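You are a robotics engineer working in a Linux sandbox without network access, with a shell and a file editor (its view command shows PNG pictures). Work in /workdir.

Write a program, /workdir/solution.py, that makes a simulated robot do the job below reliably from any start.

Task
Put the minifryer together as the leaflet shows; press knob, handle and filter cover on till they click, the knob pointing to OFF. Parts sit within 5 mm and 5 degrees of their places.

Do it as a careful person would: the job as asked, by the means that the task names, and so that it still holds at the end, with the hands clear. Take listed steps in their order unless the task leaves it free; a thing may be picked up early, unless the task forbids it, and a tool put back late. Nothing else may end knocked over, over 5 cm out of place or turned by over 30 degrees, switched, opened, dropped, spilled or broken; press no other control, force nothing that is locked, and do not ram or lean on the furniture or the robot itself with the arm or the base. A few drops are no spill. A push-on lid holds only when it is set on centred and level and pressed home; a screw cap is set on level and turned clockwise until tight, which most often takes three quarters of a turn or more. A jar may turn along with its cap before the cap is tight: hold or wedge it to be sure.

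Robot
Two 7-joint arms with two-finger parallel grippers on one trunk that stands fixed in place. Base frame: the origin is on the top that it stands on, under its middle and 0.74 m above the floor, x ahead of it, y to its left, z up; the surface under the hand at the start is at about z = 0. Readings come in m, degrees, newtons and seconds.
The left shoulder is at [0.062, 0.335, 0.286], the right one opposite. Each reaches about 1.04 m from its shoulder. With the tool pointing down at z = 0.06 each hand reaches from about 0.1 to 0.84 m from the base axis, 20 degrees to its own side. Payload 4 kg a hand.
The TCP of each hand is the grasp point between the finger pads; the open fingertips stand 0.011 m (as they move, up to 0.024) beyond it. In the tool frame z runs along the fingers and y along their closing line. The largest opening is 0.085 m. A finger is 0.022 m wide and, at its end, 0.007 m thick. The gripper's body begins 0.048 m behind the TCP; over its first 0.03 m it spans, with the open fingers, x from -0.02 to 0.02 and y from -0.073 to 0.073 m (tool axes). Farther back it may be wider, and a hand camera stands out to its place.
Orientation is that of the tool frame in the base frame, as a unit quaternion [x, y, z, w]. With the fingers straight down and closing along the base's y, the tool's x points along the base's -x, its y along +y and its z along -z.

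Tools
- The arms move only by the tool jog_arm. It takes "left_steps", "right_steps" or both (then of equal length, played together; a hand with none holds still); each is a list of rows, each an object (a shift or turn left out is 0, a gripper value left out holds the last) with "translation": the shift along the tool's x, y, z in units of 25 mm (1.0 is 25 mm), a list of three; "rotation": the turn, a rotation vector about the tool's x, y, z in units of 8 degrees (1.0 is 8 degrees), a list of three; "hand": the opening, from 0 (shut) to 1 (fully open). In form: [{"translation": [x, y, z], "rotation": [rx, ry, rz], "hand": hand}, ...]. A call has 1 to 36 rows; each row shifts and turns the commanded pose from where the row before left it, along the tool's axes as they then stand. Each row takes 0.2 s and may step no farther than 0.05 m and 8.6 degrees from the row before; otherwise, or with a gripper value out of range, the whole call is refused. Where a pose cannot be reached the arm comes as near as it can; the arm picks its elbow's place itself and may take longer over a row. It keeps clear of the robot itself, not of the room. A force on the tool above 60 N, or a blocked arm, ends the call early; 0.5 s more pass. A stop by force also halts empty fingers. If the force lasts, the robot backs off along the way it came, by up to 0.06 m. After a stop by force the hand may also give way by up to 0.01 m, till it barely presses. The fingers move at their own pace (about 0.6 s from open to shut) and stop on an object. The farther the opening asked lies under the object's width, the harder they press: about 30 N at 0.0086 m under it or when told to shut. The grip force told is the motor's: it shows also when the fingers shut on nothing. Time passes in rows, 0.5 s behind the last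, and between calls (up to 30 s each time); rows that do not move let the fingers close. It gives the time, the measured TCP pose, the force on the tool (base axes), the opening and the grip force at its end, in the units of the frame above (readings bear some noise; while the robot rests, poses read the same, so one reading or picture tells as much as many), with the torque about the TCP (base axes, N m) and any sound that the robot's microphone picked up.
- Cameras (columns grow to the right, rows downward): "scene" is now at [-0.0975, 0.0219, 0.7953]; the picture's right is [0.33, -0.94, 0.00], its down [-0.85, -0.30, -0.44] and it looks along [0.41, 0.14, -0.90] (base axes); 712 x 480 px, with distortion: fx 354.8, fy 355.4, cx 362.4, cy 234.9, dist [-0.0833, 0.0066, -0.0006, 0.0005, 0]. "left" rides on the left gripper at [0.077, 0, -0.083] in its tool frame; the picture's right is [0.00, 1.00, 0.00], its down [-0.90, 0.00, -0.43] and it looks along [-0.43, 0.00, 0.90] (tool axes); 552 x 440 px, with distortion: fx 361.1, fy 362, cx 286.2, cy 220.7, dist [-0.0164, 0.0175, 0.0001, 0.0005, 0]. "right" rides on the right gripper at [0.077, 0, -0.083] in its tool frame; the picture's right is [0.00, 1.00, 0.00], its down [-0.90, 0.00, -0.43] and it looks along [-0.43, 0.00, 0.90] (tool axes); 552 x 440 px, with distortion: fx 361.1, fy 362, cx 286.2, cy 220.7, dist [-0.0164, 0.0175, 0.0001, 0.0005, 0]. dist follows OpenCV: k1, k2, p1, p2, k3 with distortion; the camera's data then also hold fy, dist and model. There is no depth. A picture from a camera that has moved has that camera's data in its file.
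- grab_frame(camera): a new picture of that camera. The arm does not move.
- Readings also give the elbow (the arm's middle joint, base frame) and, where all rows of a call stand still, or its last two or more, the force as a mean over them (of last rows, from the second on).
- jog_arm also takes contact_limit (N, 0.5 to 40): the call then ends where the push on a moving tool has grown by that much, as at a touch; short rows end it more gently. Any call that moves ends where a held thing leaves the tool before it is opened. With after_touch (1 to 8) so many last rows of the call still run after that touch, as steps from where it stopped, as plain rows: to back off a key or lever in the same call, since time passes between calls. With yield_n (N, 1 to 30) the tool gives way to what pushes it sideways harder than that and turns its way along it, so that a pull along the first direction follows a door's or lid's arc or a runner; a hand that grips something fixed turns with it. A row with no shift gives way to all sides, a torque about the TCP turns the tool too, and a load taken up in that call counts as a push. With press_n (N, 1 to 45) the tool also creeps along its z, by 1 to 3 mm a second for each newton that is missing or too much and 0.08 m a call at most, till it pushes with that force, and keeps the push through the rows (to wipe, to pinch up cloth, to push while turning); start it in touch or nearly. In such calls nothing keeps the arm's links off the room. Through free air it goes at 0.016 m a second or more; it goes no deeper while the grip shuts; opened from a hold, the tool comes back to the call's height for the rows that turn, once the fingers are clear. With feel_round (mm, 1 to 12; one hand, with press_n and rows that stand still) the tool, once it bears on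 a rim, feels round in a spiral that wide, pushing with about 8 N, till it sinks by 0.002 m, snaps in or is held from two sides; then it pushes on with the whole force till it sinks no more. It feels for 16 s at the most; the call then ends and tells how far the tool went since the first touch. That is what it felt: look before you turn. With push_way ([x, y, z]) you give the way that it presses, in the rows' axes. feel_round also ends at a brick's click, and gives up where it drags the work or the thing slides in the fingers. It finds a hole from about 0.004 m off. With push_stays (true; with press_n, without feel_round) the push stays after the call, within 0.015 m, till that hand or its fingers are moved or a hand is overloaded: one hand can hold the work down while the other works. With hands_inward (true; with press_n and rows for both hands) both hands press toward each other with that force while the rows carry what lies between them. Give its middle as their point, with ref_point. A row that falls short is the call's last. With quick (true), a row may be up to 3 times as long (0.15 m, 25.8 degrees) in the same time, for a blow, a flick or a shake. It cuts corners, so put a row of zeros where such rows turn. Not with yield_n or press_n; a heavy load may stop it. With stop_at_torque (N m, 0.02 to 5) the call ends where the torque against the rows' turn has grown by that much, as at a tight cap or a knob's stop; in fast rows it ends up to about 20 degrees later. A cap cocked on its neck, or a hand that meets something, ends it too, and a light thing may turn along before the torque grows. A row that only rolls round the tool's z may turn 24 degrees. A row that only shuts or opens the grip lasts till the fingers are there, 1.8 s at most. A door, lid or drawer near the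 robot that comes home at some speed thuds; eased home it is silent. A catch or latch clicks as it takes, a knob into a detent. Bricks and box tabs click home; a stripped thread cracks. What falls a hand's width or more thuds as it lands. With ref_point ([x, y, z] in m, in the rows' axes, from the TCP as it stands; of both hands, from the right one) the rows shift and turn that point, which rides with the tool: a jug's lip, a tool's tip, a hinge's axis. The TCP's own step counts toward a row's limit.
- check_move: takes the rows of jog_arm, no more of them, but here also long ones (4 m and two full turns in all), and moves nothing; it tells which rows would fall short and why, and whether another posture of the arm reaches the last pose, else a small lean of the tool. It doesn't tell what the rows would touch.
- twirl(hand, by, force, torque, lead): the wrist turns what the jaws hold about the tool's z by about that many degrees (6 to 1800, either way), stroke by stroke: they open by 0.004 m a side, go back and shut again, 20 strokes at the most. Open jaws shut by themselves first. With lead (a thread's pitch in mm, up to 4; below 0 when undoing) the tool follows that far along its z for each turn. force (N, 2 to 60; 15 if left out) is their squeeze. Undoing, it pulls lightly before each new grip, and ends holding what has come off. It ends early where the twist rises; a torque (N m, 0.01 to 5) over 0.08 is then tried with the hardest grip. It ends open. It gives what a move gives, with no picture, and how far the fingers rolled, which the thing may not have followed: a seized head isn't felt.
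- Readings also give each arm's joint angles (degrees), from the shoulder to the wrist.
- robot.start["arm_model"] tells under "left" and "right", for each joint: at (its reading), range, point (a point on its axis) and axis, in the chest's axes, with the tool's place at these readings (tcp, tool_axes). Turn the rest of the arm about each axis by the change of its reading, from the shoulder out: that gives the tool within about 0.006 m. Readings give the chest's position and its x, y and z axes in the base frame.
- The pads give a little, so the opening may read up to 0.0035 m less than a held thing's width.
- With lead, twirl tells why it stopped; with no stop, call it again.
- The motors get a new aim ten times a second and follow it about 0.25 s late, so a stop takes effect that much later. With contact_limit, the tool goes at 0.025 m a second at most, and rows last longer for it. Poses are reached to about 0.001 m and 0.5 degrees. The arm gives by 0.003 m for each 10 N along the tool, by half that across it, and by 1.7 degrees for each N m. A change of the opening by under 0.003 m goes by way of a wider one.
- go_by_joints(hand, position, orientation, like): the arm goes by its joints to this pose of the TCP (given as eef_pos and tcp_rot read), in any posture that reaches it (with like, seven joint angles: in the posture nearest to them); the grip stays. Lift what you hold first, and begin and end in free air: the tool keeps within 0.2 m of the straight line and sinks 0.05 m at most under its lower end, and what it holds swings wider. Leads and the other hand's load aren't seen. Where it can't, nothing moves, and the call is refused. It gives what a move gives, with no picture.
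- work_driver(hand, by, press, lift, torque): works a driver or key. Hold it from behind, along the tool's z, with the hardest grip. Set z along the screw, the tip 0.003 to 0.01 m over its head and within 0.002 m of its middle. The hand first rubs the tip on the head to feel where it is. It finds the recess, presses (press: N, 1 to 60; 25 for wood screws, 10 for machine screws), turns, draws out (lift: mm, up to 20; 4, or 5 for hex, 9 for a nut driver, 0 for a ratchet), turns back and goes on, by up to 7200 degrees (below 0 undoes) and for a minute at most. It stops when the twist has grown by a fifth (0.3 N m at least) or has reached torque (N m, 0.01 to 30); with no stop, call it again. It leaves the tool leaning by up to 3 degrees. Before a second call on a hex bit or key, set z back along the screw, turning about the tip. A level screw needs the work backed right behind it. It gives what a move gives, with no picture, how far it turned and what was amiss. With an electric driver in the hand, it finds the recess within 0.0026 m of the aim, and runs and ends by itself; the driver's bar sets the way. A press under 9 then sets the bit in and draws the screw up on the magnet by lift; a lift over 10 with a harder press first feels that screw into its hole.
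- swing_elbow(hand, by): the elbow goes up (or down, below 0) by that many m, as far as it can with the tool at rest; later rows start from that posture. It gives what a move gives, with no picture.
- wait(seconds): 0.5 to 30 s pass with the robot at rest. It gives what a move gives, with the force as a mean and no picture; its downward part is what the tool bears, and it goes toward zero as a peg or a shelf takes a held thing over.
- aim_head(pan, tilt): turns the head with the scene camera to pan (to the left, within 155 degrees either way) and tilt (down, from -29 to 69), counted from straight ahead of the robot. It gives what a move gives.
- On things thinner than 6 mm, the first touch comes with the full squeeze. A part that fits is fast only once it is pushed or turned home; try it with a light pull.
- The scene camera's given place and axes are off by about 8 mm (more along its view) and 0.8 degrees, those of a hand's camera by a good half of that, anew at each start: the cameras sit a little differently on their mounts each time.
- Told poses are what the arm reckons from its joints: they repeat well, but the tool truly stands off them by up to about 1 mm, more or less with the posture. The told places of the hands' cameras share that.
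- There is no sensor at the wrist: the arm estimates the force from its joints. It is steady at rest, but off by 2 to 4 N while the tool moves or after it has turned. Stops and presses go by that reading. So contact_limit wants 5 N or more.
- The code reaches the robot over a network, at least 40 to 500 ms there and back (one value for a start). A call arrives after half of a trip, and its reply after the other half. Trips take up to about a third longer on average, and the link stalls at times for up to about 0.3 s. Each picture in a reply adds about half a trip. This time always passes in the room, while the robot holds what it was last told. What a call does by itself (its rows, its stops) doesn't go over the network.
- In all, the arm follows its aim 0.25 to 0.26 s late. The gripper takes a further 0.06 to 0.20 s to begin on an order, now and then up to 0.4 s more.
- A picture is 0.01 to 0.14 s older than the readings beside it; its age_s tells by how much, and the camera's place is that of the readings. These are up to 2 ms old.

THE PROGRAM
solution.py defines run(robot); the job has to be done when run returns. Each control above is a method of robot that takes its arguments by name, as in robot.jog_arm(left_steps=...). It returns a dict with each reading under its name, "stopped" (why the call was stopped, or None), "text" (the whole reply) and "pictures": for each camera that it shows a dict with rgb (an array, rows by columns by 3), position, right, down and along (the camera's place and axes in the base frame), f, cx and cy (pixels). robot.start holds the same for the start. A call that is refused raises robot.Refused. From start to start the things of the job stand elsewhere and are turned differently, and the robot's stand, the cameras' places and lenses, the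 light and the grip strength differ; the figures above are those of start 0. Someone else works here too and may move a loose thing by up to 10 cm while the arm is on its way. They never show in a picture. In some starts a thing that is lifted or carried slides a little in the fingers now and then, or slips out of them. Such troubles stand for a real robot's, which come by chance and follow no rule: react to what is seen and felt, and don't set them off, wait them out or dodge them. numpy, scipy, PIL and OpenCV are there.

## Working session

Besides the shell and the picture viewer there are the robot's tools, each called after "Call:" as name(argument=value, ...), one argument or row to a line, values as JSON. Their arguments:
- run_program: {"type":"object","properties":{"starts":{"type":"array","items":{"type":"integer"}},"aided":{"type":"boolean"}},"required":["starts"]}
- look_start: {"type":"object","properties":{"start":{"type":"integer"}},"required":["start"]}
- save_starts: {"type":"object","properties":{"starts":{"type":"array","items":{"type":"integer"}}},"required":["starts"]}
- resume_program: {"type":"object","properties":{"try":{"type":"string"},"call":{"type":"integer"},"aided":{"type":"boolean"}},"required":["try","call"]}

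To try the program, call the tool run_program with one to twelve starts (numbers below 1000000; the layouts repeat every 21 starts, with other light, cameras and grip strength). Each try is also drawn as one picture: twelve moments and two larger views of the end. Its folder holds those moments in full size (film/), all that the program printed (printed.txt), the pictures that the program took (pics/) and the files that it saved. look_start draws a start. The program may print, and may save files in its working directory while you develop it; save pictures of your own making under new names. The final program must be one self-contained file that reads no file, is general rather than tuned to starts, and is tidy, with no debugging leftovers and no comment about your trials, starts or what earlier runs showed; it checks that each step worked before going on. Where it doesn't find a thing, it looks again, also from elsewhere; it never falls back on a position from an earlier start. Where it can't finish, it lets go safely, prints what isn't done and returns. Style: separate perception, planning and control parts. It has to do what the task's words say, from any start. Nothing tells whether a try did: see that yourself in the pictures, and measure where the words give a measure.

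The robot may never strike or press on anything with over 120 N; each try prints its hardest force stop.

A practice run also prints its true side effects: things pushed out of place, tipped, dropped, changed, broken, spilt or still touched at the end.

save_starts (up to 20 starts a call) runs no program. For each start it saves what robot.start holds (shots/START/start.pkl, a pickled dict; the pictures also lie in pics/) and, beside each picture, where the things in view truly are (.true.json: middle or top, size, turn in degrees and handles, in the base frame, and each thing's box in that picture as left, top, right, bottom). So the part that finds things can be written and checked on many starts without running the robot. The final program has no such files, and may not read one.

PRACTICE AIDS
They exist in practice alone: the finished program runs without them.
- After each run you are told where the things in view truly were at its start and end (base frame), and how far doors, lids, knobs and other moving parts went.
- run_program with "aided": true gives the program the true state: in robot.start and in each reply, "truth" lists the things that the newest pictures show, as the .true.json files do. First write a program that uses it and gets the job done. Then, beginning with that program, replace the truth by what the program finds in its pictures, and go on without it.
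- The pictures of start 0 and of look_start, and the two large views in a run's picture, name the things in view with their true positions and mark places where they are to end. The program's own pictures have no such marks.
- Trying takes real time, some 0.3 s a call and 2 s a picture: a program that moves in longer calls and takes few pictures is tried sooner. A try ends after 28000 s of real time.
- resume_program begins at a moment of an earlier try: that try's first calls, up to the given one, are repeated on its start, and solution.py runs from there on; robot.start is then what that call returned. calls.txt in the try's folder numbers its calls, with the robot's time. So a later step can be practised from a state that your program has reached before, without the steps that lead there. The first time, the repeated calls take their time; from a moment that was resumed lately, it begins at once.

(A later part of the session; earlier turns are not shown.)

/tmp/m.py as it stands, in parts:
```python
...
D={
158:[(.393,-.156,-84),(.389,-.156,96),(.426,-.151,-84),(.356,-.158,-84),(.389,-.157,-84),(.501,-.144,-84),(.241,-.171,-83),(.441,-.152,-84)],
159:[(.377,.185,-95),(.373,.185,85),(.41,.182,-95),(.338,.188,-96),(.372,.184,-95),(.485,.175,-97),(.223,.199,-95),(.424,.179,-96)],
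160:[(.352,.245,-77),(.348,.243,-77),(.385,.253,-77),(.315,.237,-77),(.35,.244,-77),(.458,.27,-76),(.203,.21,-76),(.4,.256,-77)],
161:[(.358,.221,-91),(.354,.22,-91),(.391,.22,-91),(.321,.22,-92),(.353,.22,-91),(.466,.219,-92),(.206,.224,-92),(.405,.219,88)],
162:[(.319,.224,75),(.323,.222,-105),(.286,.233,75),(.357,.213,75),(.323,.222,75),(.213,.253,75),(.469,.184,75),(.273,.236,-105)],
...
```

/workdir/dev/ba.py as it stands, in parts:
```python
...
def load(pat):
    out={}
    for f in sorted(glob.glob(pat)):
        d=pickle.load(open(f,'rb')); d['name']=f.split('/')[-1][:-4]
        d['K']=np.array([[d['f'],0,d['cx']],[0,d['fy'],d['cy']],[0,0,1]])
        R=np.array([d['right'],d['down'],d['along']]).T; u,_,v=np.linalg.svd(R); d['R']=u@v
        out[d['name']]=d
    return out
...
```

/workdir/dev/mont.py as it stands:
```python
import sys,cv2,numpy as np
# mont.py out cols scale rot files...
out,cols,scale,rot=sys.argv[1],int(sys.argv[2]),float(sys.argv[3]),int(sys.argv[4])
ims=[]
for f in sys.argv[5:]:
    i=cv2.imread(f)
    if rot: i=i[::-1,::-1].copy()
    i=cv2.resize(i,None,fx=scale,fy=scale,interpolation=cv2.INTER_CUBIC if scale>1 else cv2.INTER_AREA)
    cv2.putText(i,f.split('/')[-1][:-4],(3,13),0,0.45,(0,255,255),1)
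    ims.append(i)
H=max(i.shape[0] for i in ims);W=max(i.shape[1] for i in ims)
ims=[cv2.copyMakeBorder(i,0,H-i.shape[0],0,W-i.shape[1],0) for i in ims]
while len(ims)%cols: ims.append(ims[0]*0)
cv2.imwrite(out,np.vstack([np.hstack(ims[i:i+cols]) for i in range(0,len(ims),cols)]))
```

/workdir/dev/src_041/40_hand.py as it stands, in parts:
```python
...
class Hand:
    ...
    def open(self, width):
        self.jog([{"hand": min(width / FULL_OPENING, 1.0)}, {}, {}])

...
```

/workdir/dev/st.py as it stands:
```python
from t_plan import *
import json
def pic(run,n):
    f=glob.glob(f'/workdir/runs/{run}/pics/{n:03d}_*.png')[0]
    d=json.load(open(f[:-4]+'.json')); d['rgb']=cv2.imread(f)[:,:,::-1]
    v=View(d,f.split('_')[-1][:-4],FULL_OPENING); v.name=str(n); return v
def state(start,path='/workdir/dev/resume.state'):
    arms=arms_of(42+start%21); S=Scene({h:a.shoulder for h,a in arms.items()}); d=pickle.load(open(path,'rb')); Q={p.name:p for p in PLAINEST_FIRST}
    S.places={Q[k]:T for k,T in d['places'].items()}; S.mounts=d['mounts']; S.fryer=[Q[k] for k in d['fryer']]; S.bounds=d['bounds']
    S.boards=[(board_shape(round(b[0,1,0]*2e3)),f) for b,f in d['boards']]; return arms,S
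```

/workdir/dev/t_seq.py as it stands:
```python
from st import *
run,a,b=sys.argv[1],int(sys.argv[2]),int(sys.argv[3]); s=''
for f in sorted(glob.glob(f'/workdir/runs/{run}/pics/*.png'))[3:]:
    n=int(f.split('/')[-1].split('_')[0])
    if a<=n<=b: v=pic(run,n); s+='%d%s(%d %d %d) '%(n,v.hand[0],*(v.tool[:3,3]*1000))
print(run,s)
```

```bash
cd /workdir && cat src/43_job.py src/41_crew.py src/40_hand.py
```

```text
ATTEMPTS = 12  # moves for each part
SEARCHES = 11  # rounds of pictures for a part that is lost


class Job:
    """The steps of the assembly."""

    def __init__(self, robot):
        self.crew = Crew(robot)
        self.scene = Scene({side: arm.shoulder for side, arm in self.crew.arms.items()})
        self.transfer = None  # the one that is under way
        self.clicked = set()  # the parts that were heard to click home
        self.shifts = defaultdict(int)  # how often each part has been shifted to the middle
        self.penalties = defaultdict(float)  # for each hand and grip that has failed

    def planner(self, part):
        return RightingPlanner(self.crew.arms, part, self.scene, self.penalties)

    def survey(self):
        for views in itertools.accumulate(map(self.crew.tour, DETOURS)):
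            self.scene.survey(views)
            if len(self.scene.places) == len(PLAINEST_FIRST):
                break
        for side, hand in self.crew.hands.items():
            hand.mount_error = nudge(self.scene.mounts[side])
        if HOUSING not in self.scene.places:
            raise DeadEnd("the housing is not to be seen")

    def look_at(self, part, point):
        """Two views of the point, by the hand at work if that can reach."""
        for hand in sorted(self.crew.hands.values(), key=lambda hand: hand is not self.crew.hand):
            vantages = self.planner(part).vantages(hand.side, hand.tool, point)
            if vantages:
                return [self.crew.use(hand.side).picture_from(vantage) for vantage in vantages]
        return []

    def inspect(self, part, *views):
        """Sees how the part sits on the fryer; tells whether it is there."""
        top = apply(self.scene.seat(part), part.shape.bounds[1] * Z)
        return self.scene.inspect(part, [*views, *self.look_at(part, top)])

    def search(self, part):
        """Finds a part that was lost from sight. It is believed only where it has been seen from nearby."""
        scene, views, visited, detours = self.scene, [], [], itertools.cycle(DETOURS)
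        middle, last = part.shape.bounds.mean(axis=0), scene.places.pop(part, None)
        hunch = None if last is None else np.r_[apply(last, middle)[:2], 0.05]
        for count, margin in enumerate(np.linspace(0.08, 0, SEARCHES)):
            if hunch is None or count % 3 == 2:
                views = views[-6:] + self.crew.tour(next(detours))
            else:
                views = views[-14:] + self.look_at(part, hunch)
                visited.append(hunch)
            if not scene.track_fryer(views):
                scene.locate_fryer(views)
            hunch = None
            for fit in scene.find_fallen(part, views):
                point, threshold = apply(fit.frame, middle), part.threshold_at(fit.frame)
                distance = min((np.linalg.norm((point - other)[:2]) for other in visited), default=np.inf)
                if fit.proof > threshold + margin and distance < 0.15:
                    scene.accept(part, fit, views)
                    return
                if fit.evidence > 0.9 * threshold and distance > 0.04:
                    hunch = point
                    break
        raise DeadEnd(f"the {part.name} is not to be seen")

    def begin(self, planner, plan):
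        if plan is None:
            raise Setback(f"no hand can bring the {planner.part.name} to its place")
        self.transfer = Transfer(self.crew.use(plan.side), planner, plan)
        return self.transfer

    def finish(self, transfer, part):
        """Lets go, and sees how the part has come to lie."""
        transfer.release()
        view = transfer.hand.picture()
        transfer.rise()
        self.transfer = None
        if not transfer.plan.seats:
            self.search(part)
        elif not self.inspect(part, view):
            raise Setback(f"the {part.name} is not where it was put")

    def break_off(self, setback):
        """Puts back what the hand carries, and brings the hand up."""
        transfer, self.transfer = self.transfer, None
        if transfer:
            self.penalties[transfer.hand.side, transfer.grip] += 0.5 if isinstance(setback, Moved) else 3
            for step in transfer.put_back, transfer.release, transfer.rise:
                with suppress(Setback):
                    step()

    def pass_on(self, giver):
        """Hands the part over to the other hand; returns that hand's transfer."""
        plan = giver.plan.then
        taker = Transfer(self.crew.hands[plan.side], giver.planner, plan)
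        giver.carry(giver.plan.goal)
        giver.watch()
        try:
            taker.take_over(giver)
        except Setback:
            taker.stand_back()
            raise
        self.transfer, self.crew.hand = taker, taker.hand
        giver.stand_back()
        taker.watch()
        return taker

    def bring(self, planner, plan):
        """Carries a part to its seat, or to a spot from which that is easier."""
        part, transfer = planner.part, self.begin(planner, plan)
        transfer.take()
        transfer.lift()
        if transfer.plan.then:
            transfer = self.pass_on(transfer)
        if transfer.plan.seats:
            transfer.insert()
            self.clicked |= {part} if part.clicks else set()
        else:
            transfer.lay_down(transfer.plan.goal)
        self.finish(transfer, part)

    def draw_out(self, planner):
        """Drags a part from a spot where no grip fits."""
        transfer = self.begin(planner, planner.plan_drag(self.scene.places[planner.part]))
        transfer.drag()
        self.finish(transfer, planner.part)

    def centre(self, loose, part):
        """Shifts what has play on its seat, the part or its host, to the middle."""
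        planner = self.planner(loose)
        transfer = self.begin(planner, planner.plan_slide(self.scene.places[loose], self.scene.seat(loose)))
        if loose is PAN:
            transfer.centre_pan()
        else:
            transfer.take()
            transfer.slide()
        self.finish(transfer, part)

    def lay_aside(self, part):
        """Takes the part from where the handle will overhang it; tells whether nothing was left to do."""
        planner, place = self.planner(part), self.scene.places[part]
        plan = self.scene.overhung(part, place) and planner.plan_aside(place)
        if plan:
            self.bring(planner, plan)
        return not plan

    def install(self, part):
        """Makes the next move that brings the part home; tells whether nothing was left to do."""
        scene, planner, place = self.scene, self.planner(part), self.scene.places[part]
        loose = [one for one in (part, part.host) if scene.astray(one) > one.slack + self.shifts[part] * 0.4 * MM]
        if not (part in self.clicked if part.clicks else scene.seated(part)):
            plan = planner.plan(place, scene.seat(part)) if tilt_of(place) < 30 else None
            plan = plan or planner.plan_righting(place)
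            if plan:
                self.bring(planner, plan)
            else:
                self.draw_out(planner)
        elif loose and self.shifts[part] < 4:
            self.shifts[part] += 1
            self.centre(loose[0], part)
        else:
            scene.fryer.append(part)
        return part in scene.fryer

    def repeat(self, move, part, lost=False):
        """Repeats a move till nothing is left to do. After a setback, the part is looked for anew."""
        for _ in range(ATTEMPTS):
            try:
                if lost or part not in self.scene.places:
                    self.search(part)
                    lost = False
                if move(part):
                    return
            except Setback as setback:
                print("Trying again:", setback)
                self.break_off(setback)
                lost = True
        raise DeadEnd(f"the {part.name} could not be fitted")

    def assemble(self):
        for part in STEPS:
            for later in AFTER_HANDLE if part is HANDLE else ():
                self.repeat(self.lay_aside, later)
            self.repeat(self.install, part)
        for part in HANDLE, COVER:  # they ride on loose parts, which a later step may have shifted
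            self.scene.fryer.remove(part)
            self.repeat(self.install, part, lost=not self.inspect(part))

    def run(self):
        try:
            self.survey()
            self.assemble()
        except (Setback, DeadEnd) as reason:
            print("Giving up:", reason)
        with suppress(Setback):
            self.crew.rest(self.crew.hand)
        for part in STEPS:
            if part not in self.scene.fryer or self.scene.astray(part) > 5 * MM:
                print(f"Not done: the {part.name} is not in its place")


def run(robot):
    Job(robot).run()
# Poses from which the left hand sees the table (x, y, z, yaw, lean); the right hand's are mirrored.
LOOKOUTS = ((0.36, 0.30, 0.42, 80, 15), (0.48, 0.32, 0.40, 125, 15), (0.36, 0.25, 0.42, 180, -10),
            (0.33, 0.15, 0.42, -90, 0), (0.40, 0.10, 0.40, 30, -5))
DETOURS = ((0, 0, 0, 0, 0), (-0.06, 0, -0.02, 25, 0), (-0.02, -0.04, 0.03, -25, 0))  # added to them, to look again
REST = (0.33, 0.33, 0.76, 180, -50)


def station(side, x, y, z, yaw, lean):
    mirror = 1 if side == "left" else -1
    return shift(x, mirror * y, z) @ turn(Z, mirror * yaw) @ turn(Y, 180 - lean)


class Crew:
    """Both hands. One works at a time, while the other rests out of its way."""

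    def __init__(self, robot):
        self.hands = {side: Hand(robot, side) for side in ("left", "right")}
        self.arms = {side: hand.arm for side, hand in self.hands.items()}
        self.hand = self.hands["right"]

    def use(self, side):
        if side != self.hand.side:
            self.rest(self.hand)
            self.hand = self.hands[side]
        if self.hand.width < FULL_OPENING - 2 * MM:
            self.hand.open(FULL_OPENING)
        return self.hand

    @staticmethod
    def rest(hand):
        hand.travel(station(hand.side, *REST))

    def tour(self, detour):
        """Views of the whole table."""
        views = []
        for side in self.hands:
            hand = self.use(side)
            for lookout in LOOKOUTS:
                with suppress(Setback):
                    views.append(hand.picture_from(station(side, *np.add(lookout, detour))))
        return views


# ======================================================================
# Control
# ======================================================================

MOST_ROWS = 36
FREE_PACE, CARRY_PACE, GENTLE_PACE, TOUCH_PACE = 0.04, 0.025, 0.01, 0.004  # metres a row
TOUCH = 8  # newtons


class Setback(Exception):
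    """Something did not go as planned; the step may be tried again."""


class Moved(Setback):
    """A thing is no longer where it was seen."""


class DeadEnd(Exception):
    """The job cannot be finished."""


class Hand:
    """One arm with its gripper and its camera."""

    def __init__(self, robot, side):
        self.robot, self.side, self.reply = robot, side, robot.start
        chest = pose(np.array(robot.start["chest axes"]).T, robot.start["chest position"])
        self.arm = Arm(robot.start["arm_model"][side], chest)
        self.bias = np.zeros(3)  # from the told place of the tool to the one that its camera is told by
        self.mount_error = np.eye(4)  # of its camera
        self.clicked = False

    def call(self, control, **arguments):
        try:
            self.reply = getattr(self.robot, control)(**arguments)
        except self.robot.Refused as refusal:
            raise Setback(f"the {self.side} arm refused: {refusal}") from refusal
        self.clicked |= any(sound in str(self.reply.get("heard")) for sound in ("snap", "click"))
        return self.reply["stopped"]

    def jog(self, rows, **options):
        return self.call("jog_arm", **{f"{self.side}_steps": rows}, **options)

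    @property
    def tool(self):
        axes = Rotation.from_quat(self.reply[f"{self.side}_tcp_rot"]).as_matrix()
        return pose(axes, self.reply[f"{self.side}_eef_pos"] + self.bias)

    @property
    def down(self):
        """The way straight down, in the tool's axes."""
        return (-self.tool[2, :3]).tolist()

    @property
    def width(self):
        return float(np.clip(self.reply[f"{self.side}_width"], 0, FULL_OPENING))

    def picture(self):
        self.call("wait", seconds=0.5)
        view = View(self.robot.grab_frame(camera=self.side)["pictures"][self.side], self.side, self.width)
        view.correct(self.mount_error)
        self.bias = self.bias + view.tool[:3, 3] - self.tool[:3, 3]
        return view

    def picture_from(self, tool):
        self.travel(tool)
        return self.picture()

    def follow(self, goals, pace, **options):
        """Moves the tool along straight lines through the goals; returns why it was stopped, or None."""
        poses = [self.tool]
        for goal in goals:
            start, (distance, angle) = poses[-1], gap(poses[-1], goal)
            count = int(max(distance / pace, angle / min(280 * pace, 8))) + 1
            poses += [start @ nudge(step_between(start, goal) * (i + 1) / count) for i in range(count)]
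        steps = [step_between(a, b) for a, b in zip(poses, poses[1:])]
        rows = [{"translation": (step[:3] / 0.025).tolist(), "rotation": (np.degrees(step[3:]) / 8).tolist()}
                for step in steps]
        for first in range(0, len(rows), MOST_ROWS):
            stopped = self.jog(rows[first:first + MOST_ROWS], **options)
            if stopped:
                return stopped
        return None

    def move(self, *goals, pace=FREE_PACE):
        """Moves through free air, and checks that the tool arrived."""
        for _ in range(2):
            stopped = self.follow(goals, pace)
            if stopped:
                raise Setback(f"the {self.side} arm was stopped: {stopped}")
            distance, angle = gap(self.tool, goals[-1])
            if distance < 3 * MM and angle < 1.5:
                return
            if distance > 0.03:
                break
            goals = goals[-1:]
        raise Setback(f"the {self.side} arm fell short of its goal by {distance / MM:.0f} mm and {angle:.0f} degrees")

    def feel_to(self, *goals, limit=TOUCH):
        """Moves slowly through the goals; tells whether it ended early at a touch."""
        return bool(self.follow(goals, TOUCH_PACE, contact_limit=limit))

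    def travel(self, goal):
        """Brings the hand from one pose high in the air to another, if need be by way of a third."""
        if max(gap(self.tool, goal) / np.array([0.005, 2])) < 1:
            return
        for x, z in ((0.4, 0.15), (0.5, 0.1), (0.3, 0.25), (0.4, 0.2)):
            if self.swing_to(goal):
                return
            halfway = shift(*self.arm.shoulder + (x, 0, z)) @ turn(Y, 180)
            if not self.swing_to(halfway):
                self.move(raised(self.tool, halfway[2, 3]), halfway)
        raise Setback(f"the {self.side} arm finds no way")

    def swing_to(self, goal):
        """Goes by the joints, and ends with the elbow upright; tells whether the arm found a way."""
        try:
            stopped = self.call("go_by_joints", hand=self.side, position=goal[:3, 3].tolist(),
                                orientation=Rotation.from_matrix(goal[:3, :3]).as_quat().tolist(),
                                like=self.arm.solve([goal])[0][0].tolist())
        except Setback:
            return False
        if stopped:
            raise Setback(f"the {self.side} arm was stopped: {stopped}")
        return True

    def open(self, width):
        self.jog([{"hand": min(width / FULL_OPENING, 1.0)}, {}, {}])

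    def press(self, force, **options):
        """Pushes straight down with the force."""
        self.jog([{}] * 8, press_n=force, push_way=self.down, **options)
```

```bash
cd /workdir && cat runs/042_start161/pics/515_left.json; cat > /tmp/f.py <<'E'
import cv2,glob,json,numpy as np
exec(open('/tmp/m.py').read().split('N=[')[0])
rows=[]
for s,d in D.items():
    P=np.array([*d[-1][:2],0.147]); crops=[]
    for f in sorted(glob.glob(f'/workdir/runs/042_start{s}/pics/*.png'))[-24:]:
        j=json.load(open(f[:-3]+'json')); v=P-np.array(j['position']); z=v@j['along']
        if z<0.05: continue
        u,w=j['cx']+j['f']*(v@j['right'])/z,j['cy']+j['f']*(v@j['down'])/z
        if not(20<u<532 and 20<w<420): continue
        r=j['f']*0.055/z; k=60/r
        c=cv2.warpAffine(cv2.imread(f),np.array([[k,0,60-k*u],[0,k,60-k*w]]),(120,120),flags=cv2.INTER_AREA)
        cv2.putText(c,f.split('/')[-1][:3],(2,12),0,0.4,(0,255,255),1); crops.append(c)
    crops=crops[-12:]; crops=[np.zeros((120,120,3),np.uint8)]*(12-len(crops))+crops
    r=np.hstack(crops); cv2.putText(r,str(s),(2,112),0,0.6,(0,255,0),2); rows.append(r)
cv2.imwrite('/tmp/filt.png',np.vstack(rows))
E
python /tmp/f.py
```

```text
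{"position": [0.4688, 0.1075, 0.4233], "right": [-0.8653, -0.5013, -0.0021], "down": [-0.4539, 0.7819, 0.4274], "along": [-0.2126, 0.3708, -0.904], "f": 361.1, "cx": 286.2, "cy": 220.7, "fy": 362.0, "dist": [-0.0164, 0.0175, 0.0001, 0.0005, 0], "model": "radial", "age_s": 0.111}
```

View /tmp/filt.png

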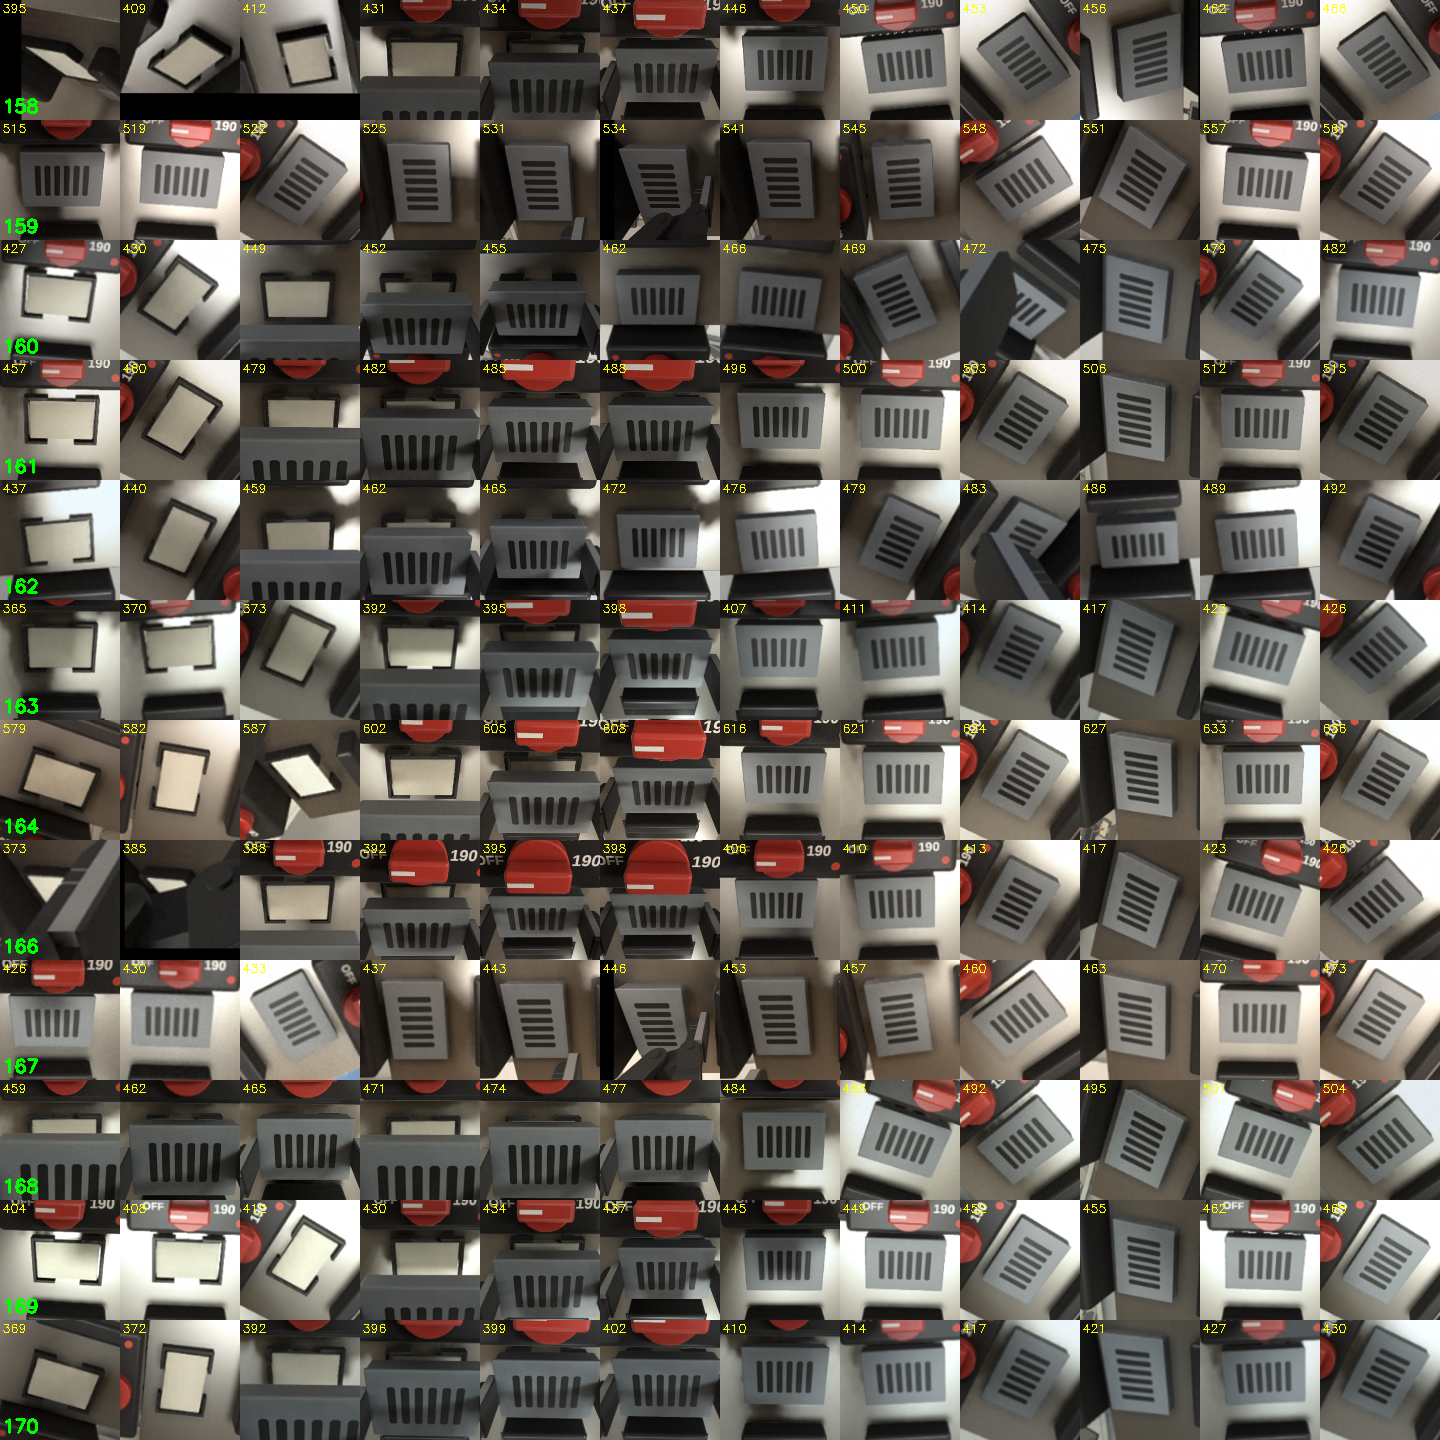

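```bash
cd /workdir && sed -e 's/for s,d in D.items():/for s,d in [(k,D[k]) for k in (159,167)]:/' -e 's/\[-24:\]/[-32:-10]/' /tmp/f.py > /tmp/f2.py && python /tmp/f2.py; cd dev; for s in 161 162 164; do python t_seq.py 042_start$s 190 330; done
```

```text
042_start161 197l(466 218 234) 201l(460 248 339) 204l(489 237 339) 208l(443 543 309) 213l(443 544 185) 216l(443 544 115) 221l(444 542 326) 228l(423 395 339) 231l(518 430 339) 235l(443 537 309) 240l(443 538 185) 243l(443 550 116) 247l(444 551 328) 256l(468 296 339) 259l(545 360 339) 263l(441 522 309) 268l(441 522 184) 271l(441 523 115) 275l(442 525 326) 280l(272 221 327) 283l(270 221 255) 286l(268 221 236) 294l(260 220 250) 299l(290 219 340) 302l(319 169 339) 306r(154 156 310) 312r(152 157 89) 315r(147 170 20) 319r(146 169 246) 328r(252 -60 250) 
042_start162 194l(216 259 243) 197l(216 260 249) 200l(216 260 228) 208l(215 260 235) 213l(237 271 339) 216l(242 242 339) 219l(435 531 309) 225l(436 532 184) 228l(436 531 114) 236l(416 583 339) 240l(510 548 339) 243l(435 608 310) 248l(435 607 184) 252l(434 596 116) 256l(433 596 326) 259l(407 201 328) 262l(407 201 256) 266l(407 202 236) 274l(418 195 249) 278l(382 202 339) 282l(337 164 339) 285l(305 398 309) 290l(305 398 105) 293l(293 401 37) 298l(293 401 249) 306l(301 -21 250) 310l(318 -69 339) 314l(395 -5 339) 318r(300 -4 310) 323r(301 -6 105) 327r(301 -6 35) 
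042_start164 190r(463 -265 212) 193r(460 -248 144) 198r(462 -247 289) 201r(456 229 283) 204r(459 228 284) 207r(458 228 264) 213r(458 229 283) 216r(458 228 283) 219r(458 228 264) 227r(459 228 176) 231r(437 173 332) 234r(471 186 337) 239l(146 12 309) 244l(147 12 116) 247l(140 23 46) 252l(139 22 158) 257l(459 235 243) 261l(458 240 252) 264l(458 239 232) 272l(459 240 235) 276l(464 262 339) 280l(487 243 340) 283l(406 538 309) 288l(406 538 184) 291l(406 539 115) 296l(406 538 329) 303l(388 390 339) 306l(483 425 340) 310l(400 532 309) 315l(401 533 185) 318l(403 544 117) 322l(402 544 329) 325l(269 233 328) 329l(269 234 256) 
```

View /tmp/filt.png

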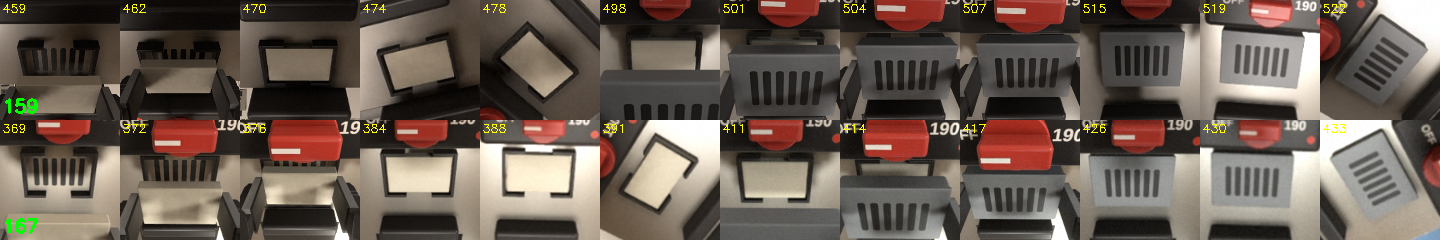

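```bash
cd /workdir/runs && python ../dev/mont.py /tmp/b.png 5 0.55 0 042_start161/pics/{213,216,221,235,247}_left.png 042_start162/pics/{219,225,228,243,252}_left.png 042_start164/pics/{288,291,296,310,322}_left.png
```

```text
(no output)
```

View /tmp/b.png

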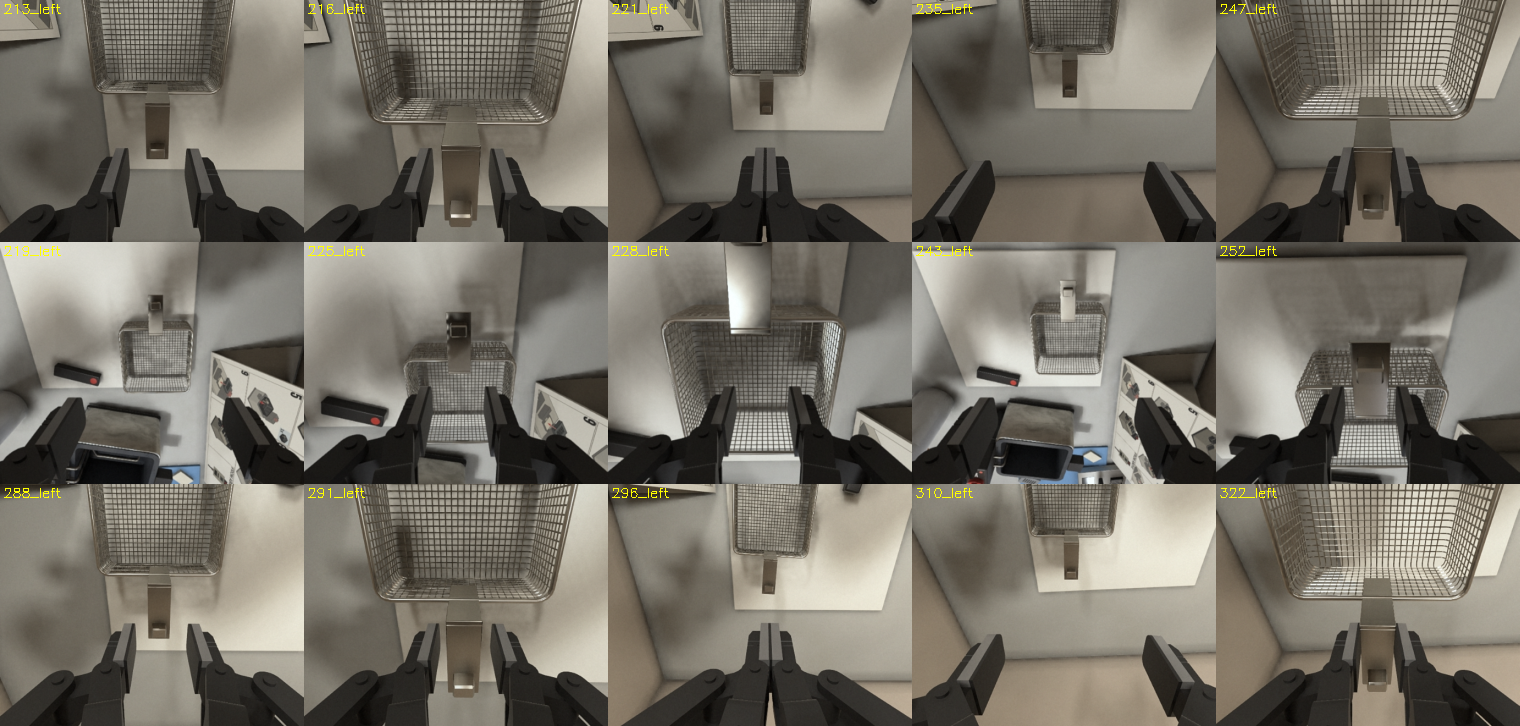

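```bash
cd /workdir && cmp solution.py runs/042_start170/solution.py && echo "same as the tried file"; python -m py_compile solution.py && echo compiles; python dev/unused.py; echo "--- imports"; grep -nE "^(import|from) " solution.py; echo "--- file access / debugging / trial words"; grep -nEi "(^|[^._a-z])open\(|pickle|imwrite|imread|np\.(load|save)|truth|debug|todo|trial|start [0-9]|run [0-9]|earlier|sleep" solution.py; echo "--- prints"; grep -n "print(" solution.py; echo "--- messages of the 15 tries"; grep -H . runs/04[12]_*/printed.txt | sed -e 's#runs/##; s#/printed.txt##' | cut -c1-125
```

```text
same as the tried file
compiles
long lines 0 120
--- imports
6:import itertools
7:from collections import defaultdict
8:from contextlib import suppress
9:from copy import copy
10:from dataclasses import dataclass, replace
11:from functools import cached_property, lru_cache
13:import cv2
14:import numpy as np
15:from scipy.linalg import block_diag
16:from scipy.spatial.transform import Rotation
--- file access / debugging / trial words
1127:        trials = [(fit, roll) for fit in fits[:2] for roll in (range(0, 360, 45) if part.rests else (0,))]
1128:        trials += [(fit, 0) for fit in fits[2:] if tilt_of(fit.frame) < 30][:2]
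1129:        turned = [orient(part.shape, fit.frame, views, others, part.lookalike, roll) for fit, roll in trials]
1802:    def open(self, width):
--- prints
2265:                print("Trying again:", setback)
2284:            print("Giving up:", reason)
2289:                print(f"Not done: the {part.name} is not in its place")
--- messages of the 15 tries
041_start150:Trying again: the filter is not where it was
041_start154:Trying again: the filter is not where it was
041_start156:Trying again: the pan would not go home
042_start159:Trying again: the left arm was stopped: stopped in row 8 (left hand): the held thing left the tool; the commande
042_start161:Trying again: the basket is not in the fingers
042_start161:Trying again: the left arm was stopped: stopped in row 8 (left hand): the held thing left the tool; the commande
042_start162:Trying again: the basket is not in the fingers
042_start164:Trying again: the left arm was stopped: stopped in row 19 (left hand): the held thing left the tool; the command
042_start164:Trying again: the basket is not in the fingers
042_start164:Trying again: the left arm was stopped: stopped in row 8 (left hand): the held thing left the tool; the commande
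042_start164:Trying again: the right arm was stopped: stopped in row 14 (right hand): the held thing left the tool; the comma
042_start167:Trying again: the lid is not where it was
042_start168:Trying again: the right arm was stopped: stopped in row 19 (right hand): the held thing left the tool; the comma
042_start168:Trying again: the left arm was stopped: stopped in row 20 (left hand): the held thing left the tool; the command
042_start168:Trying again: the filter cover is not where it was
```

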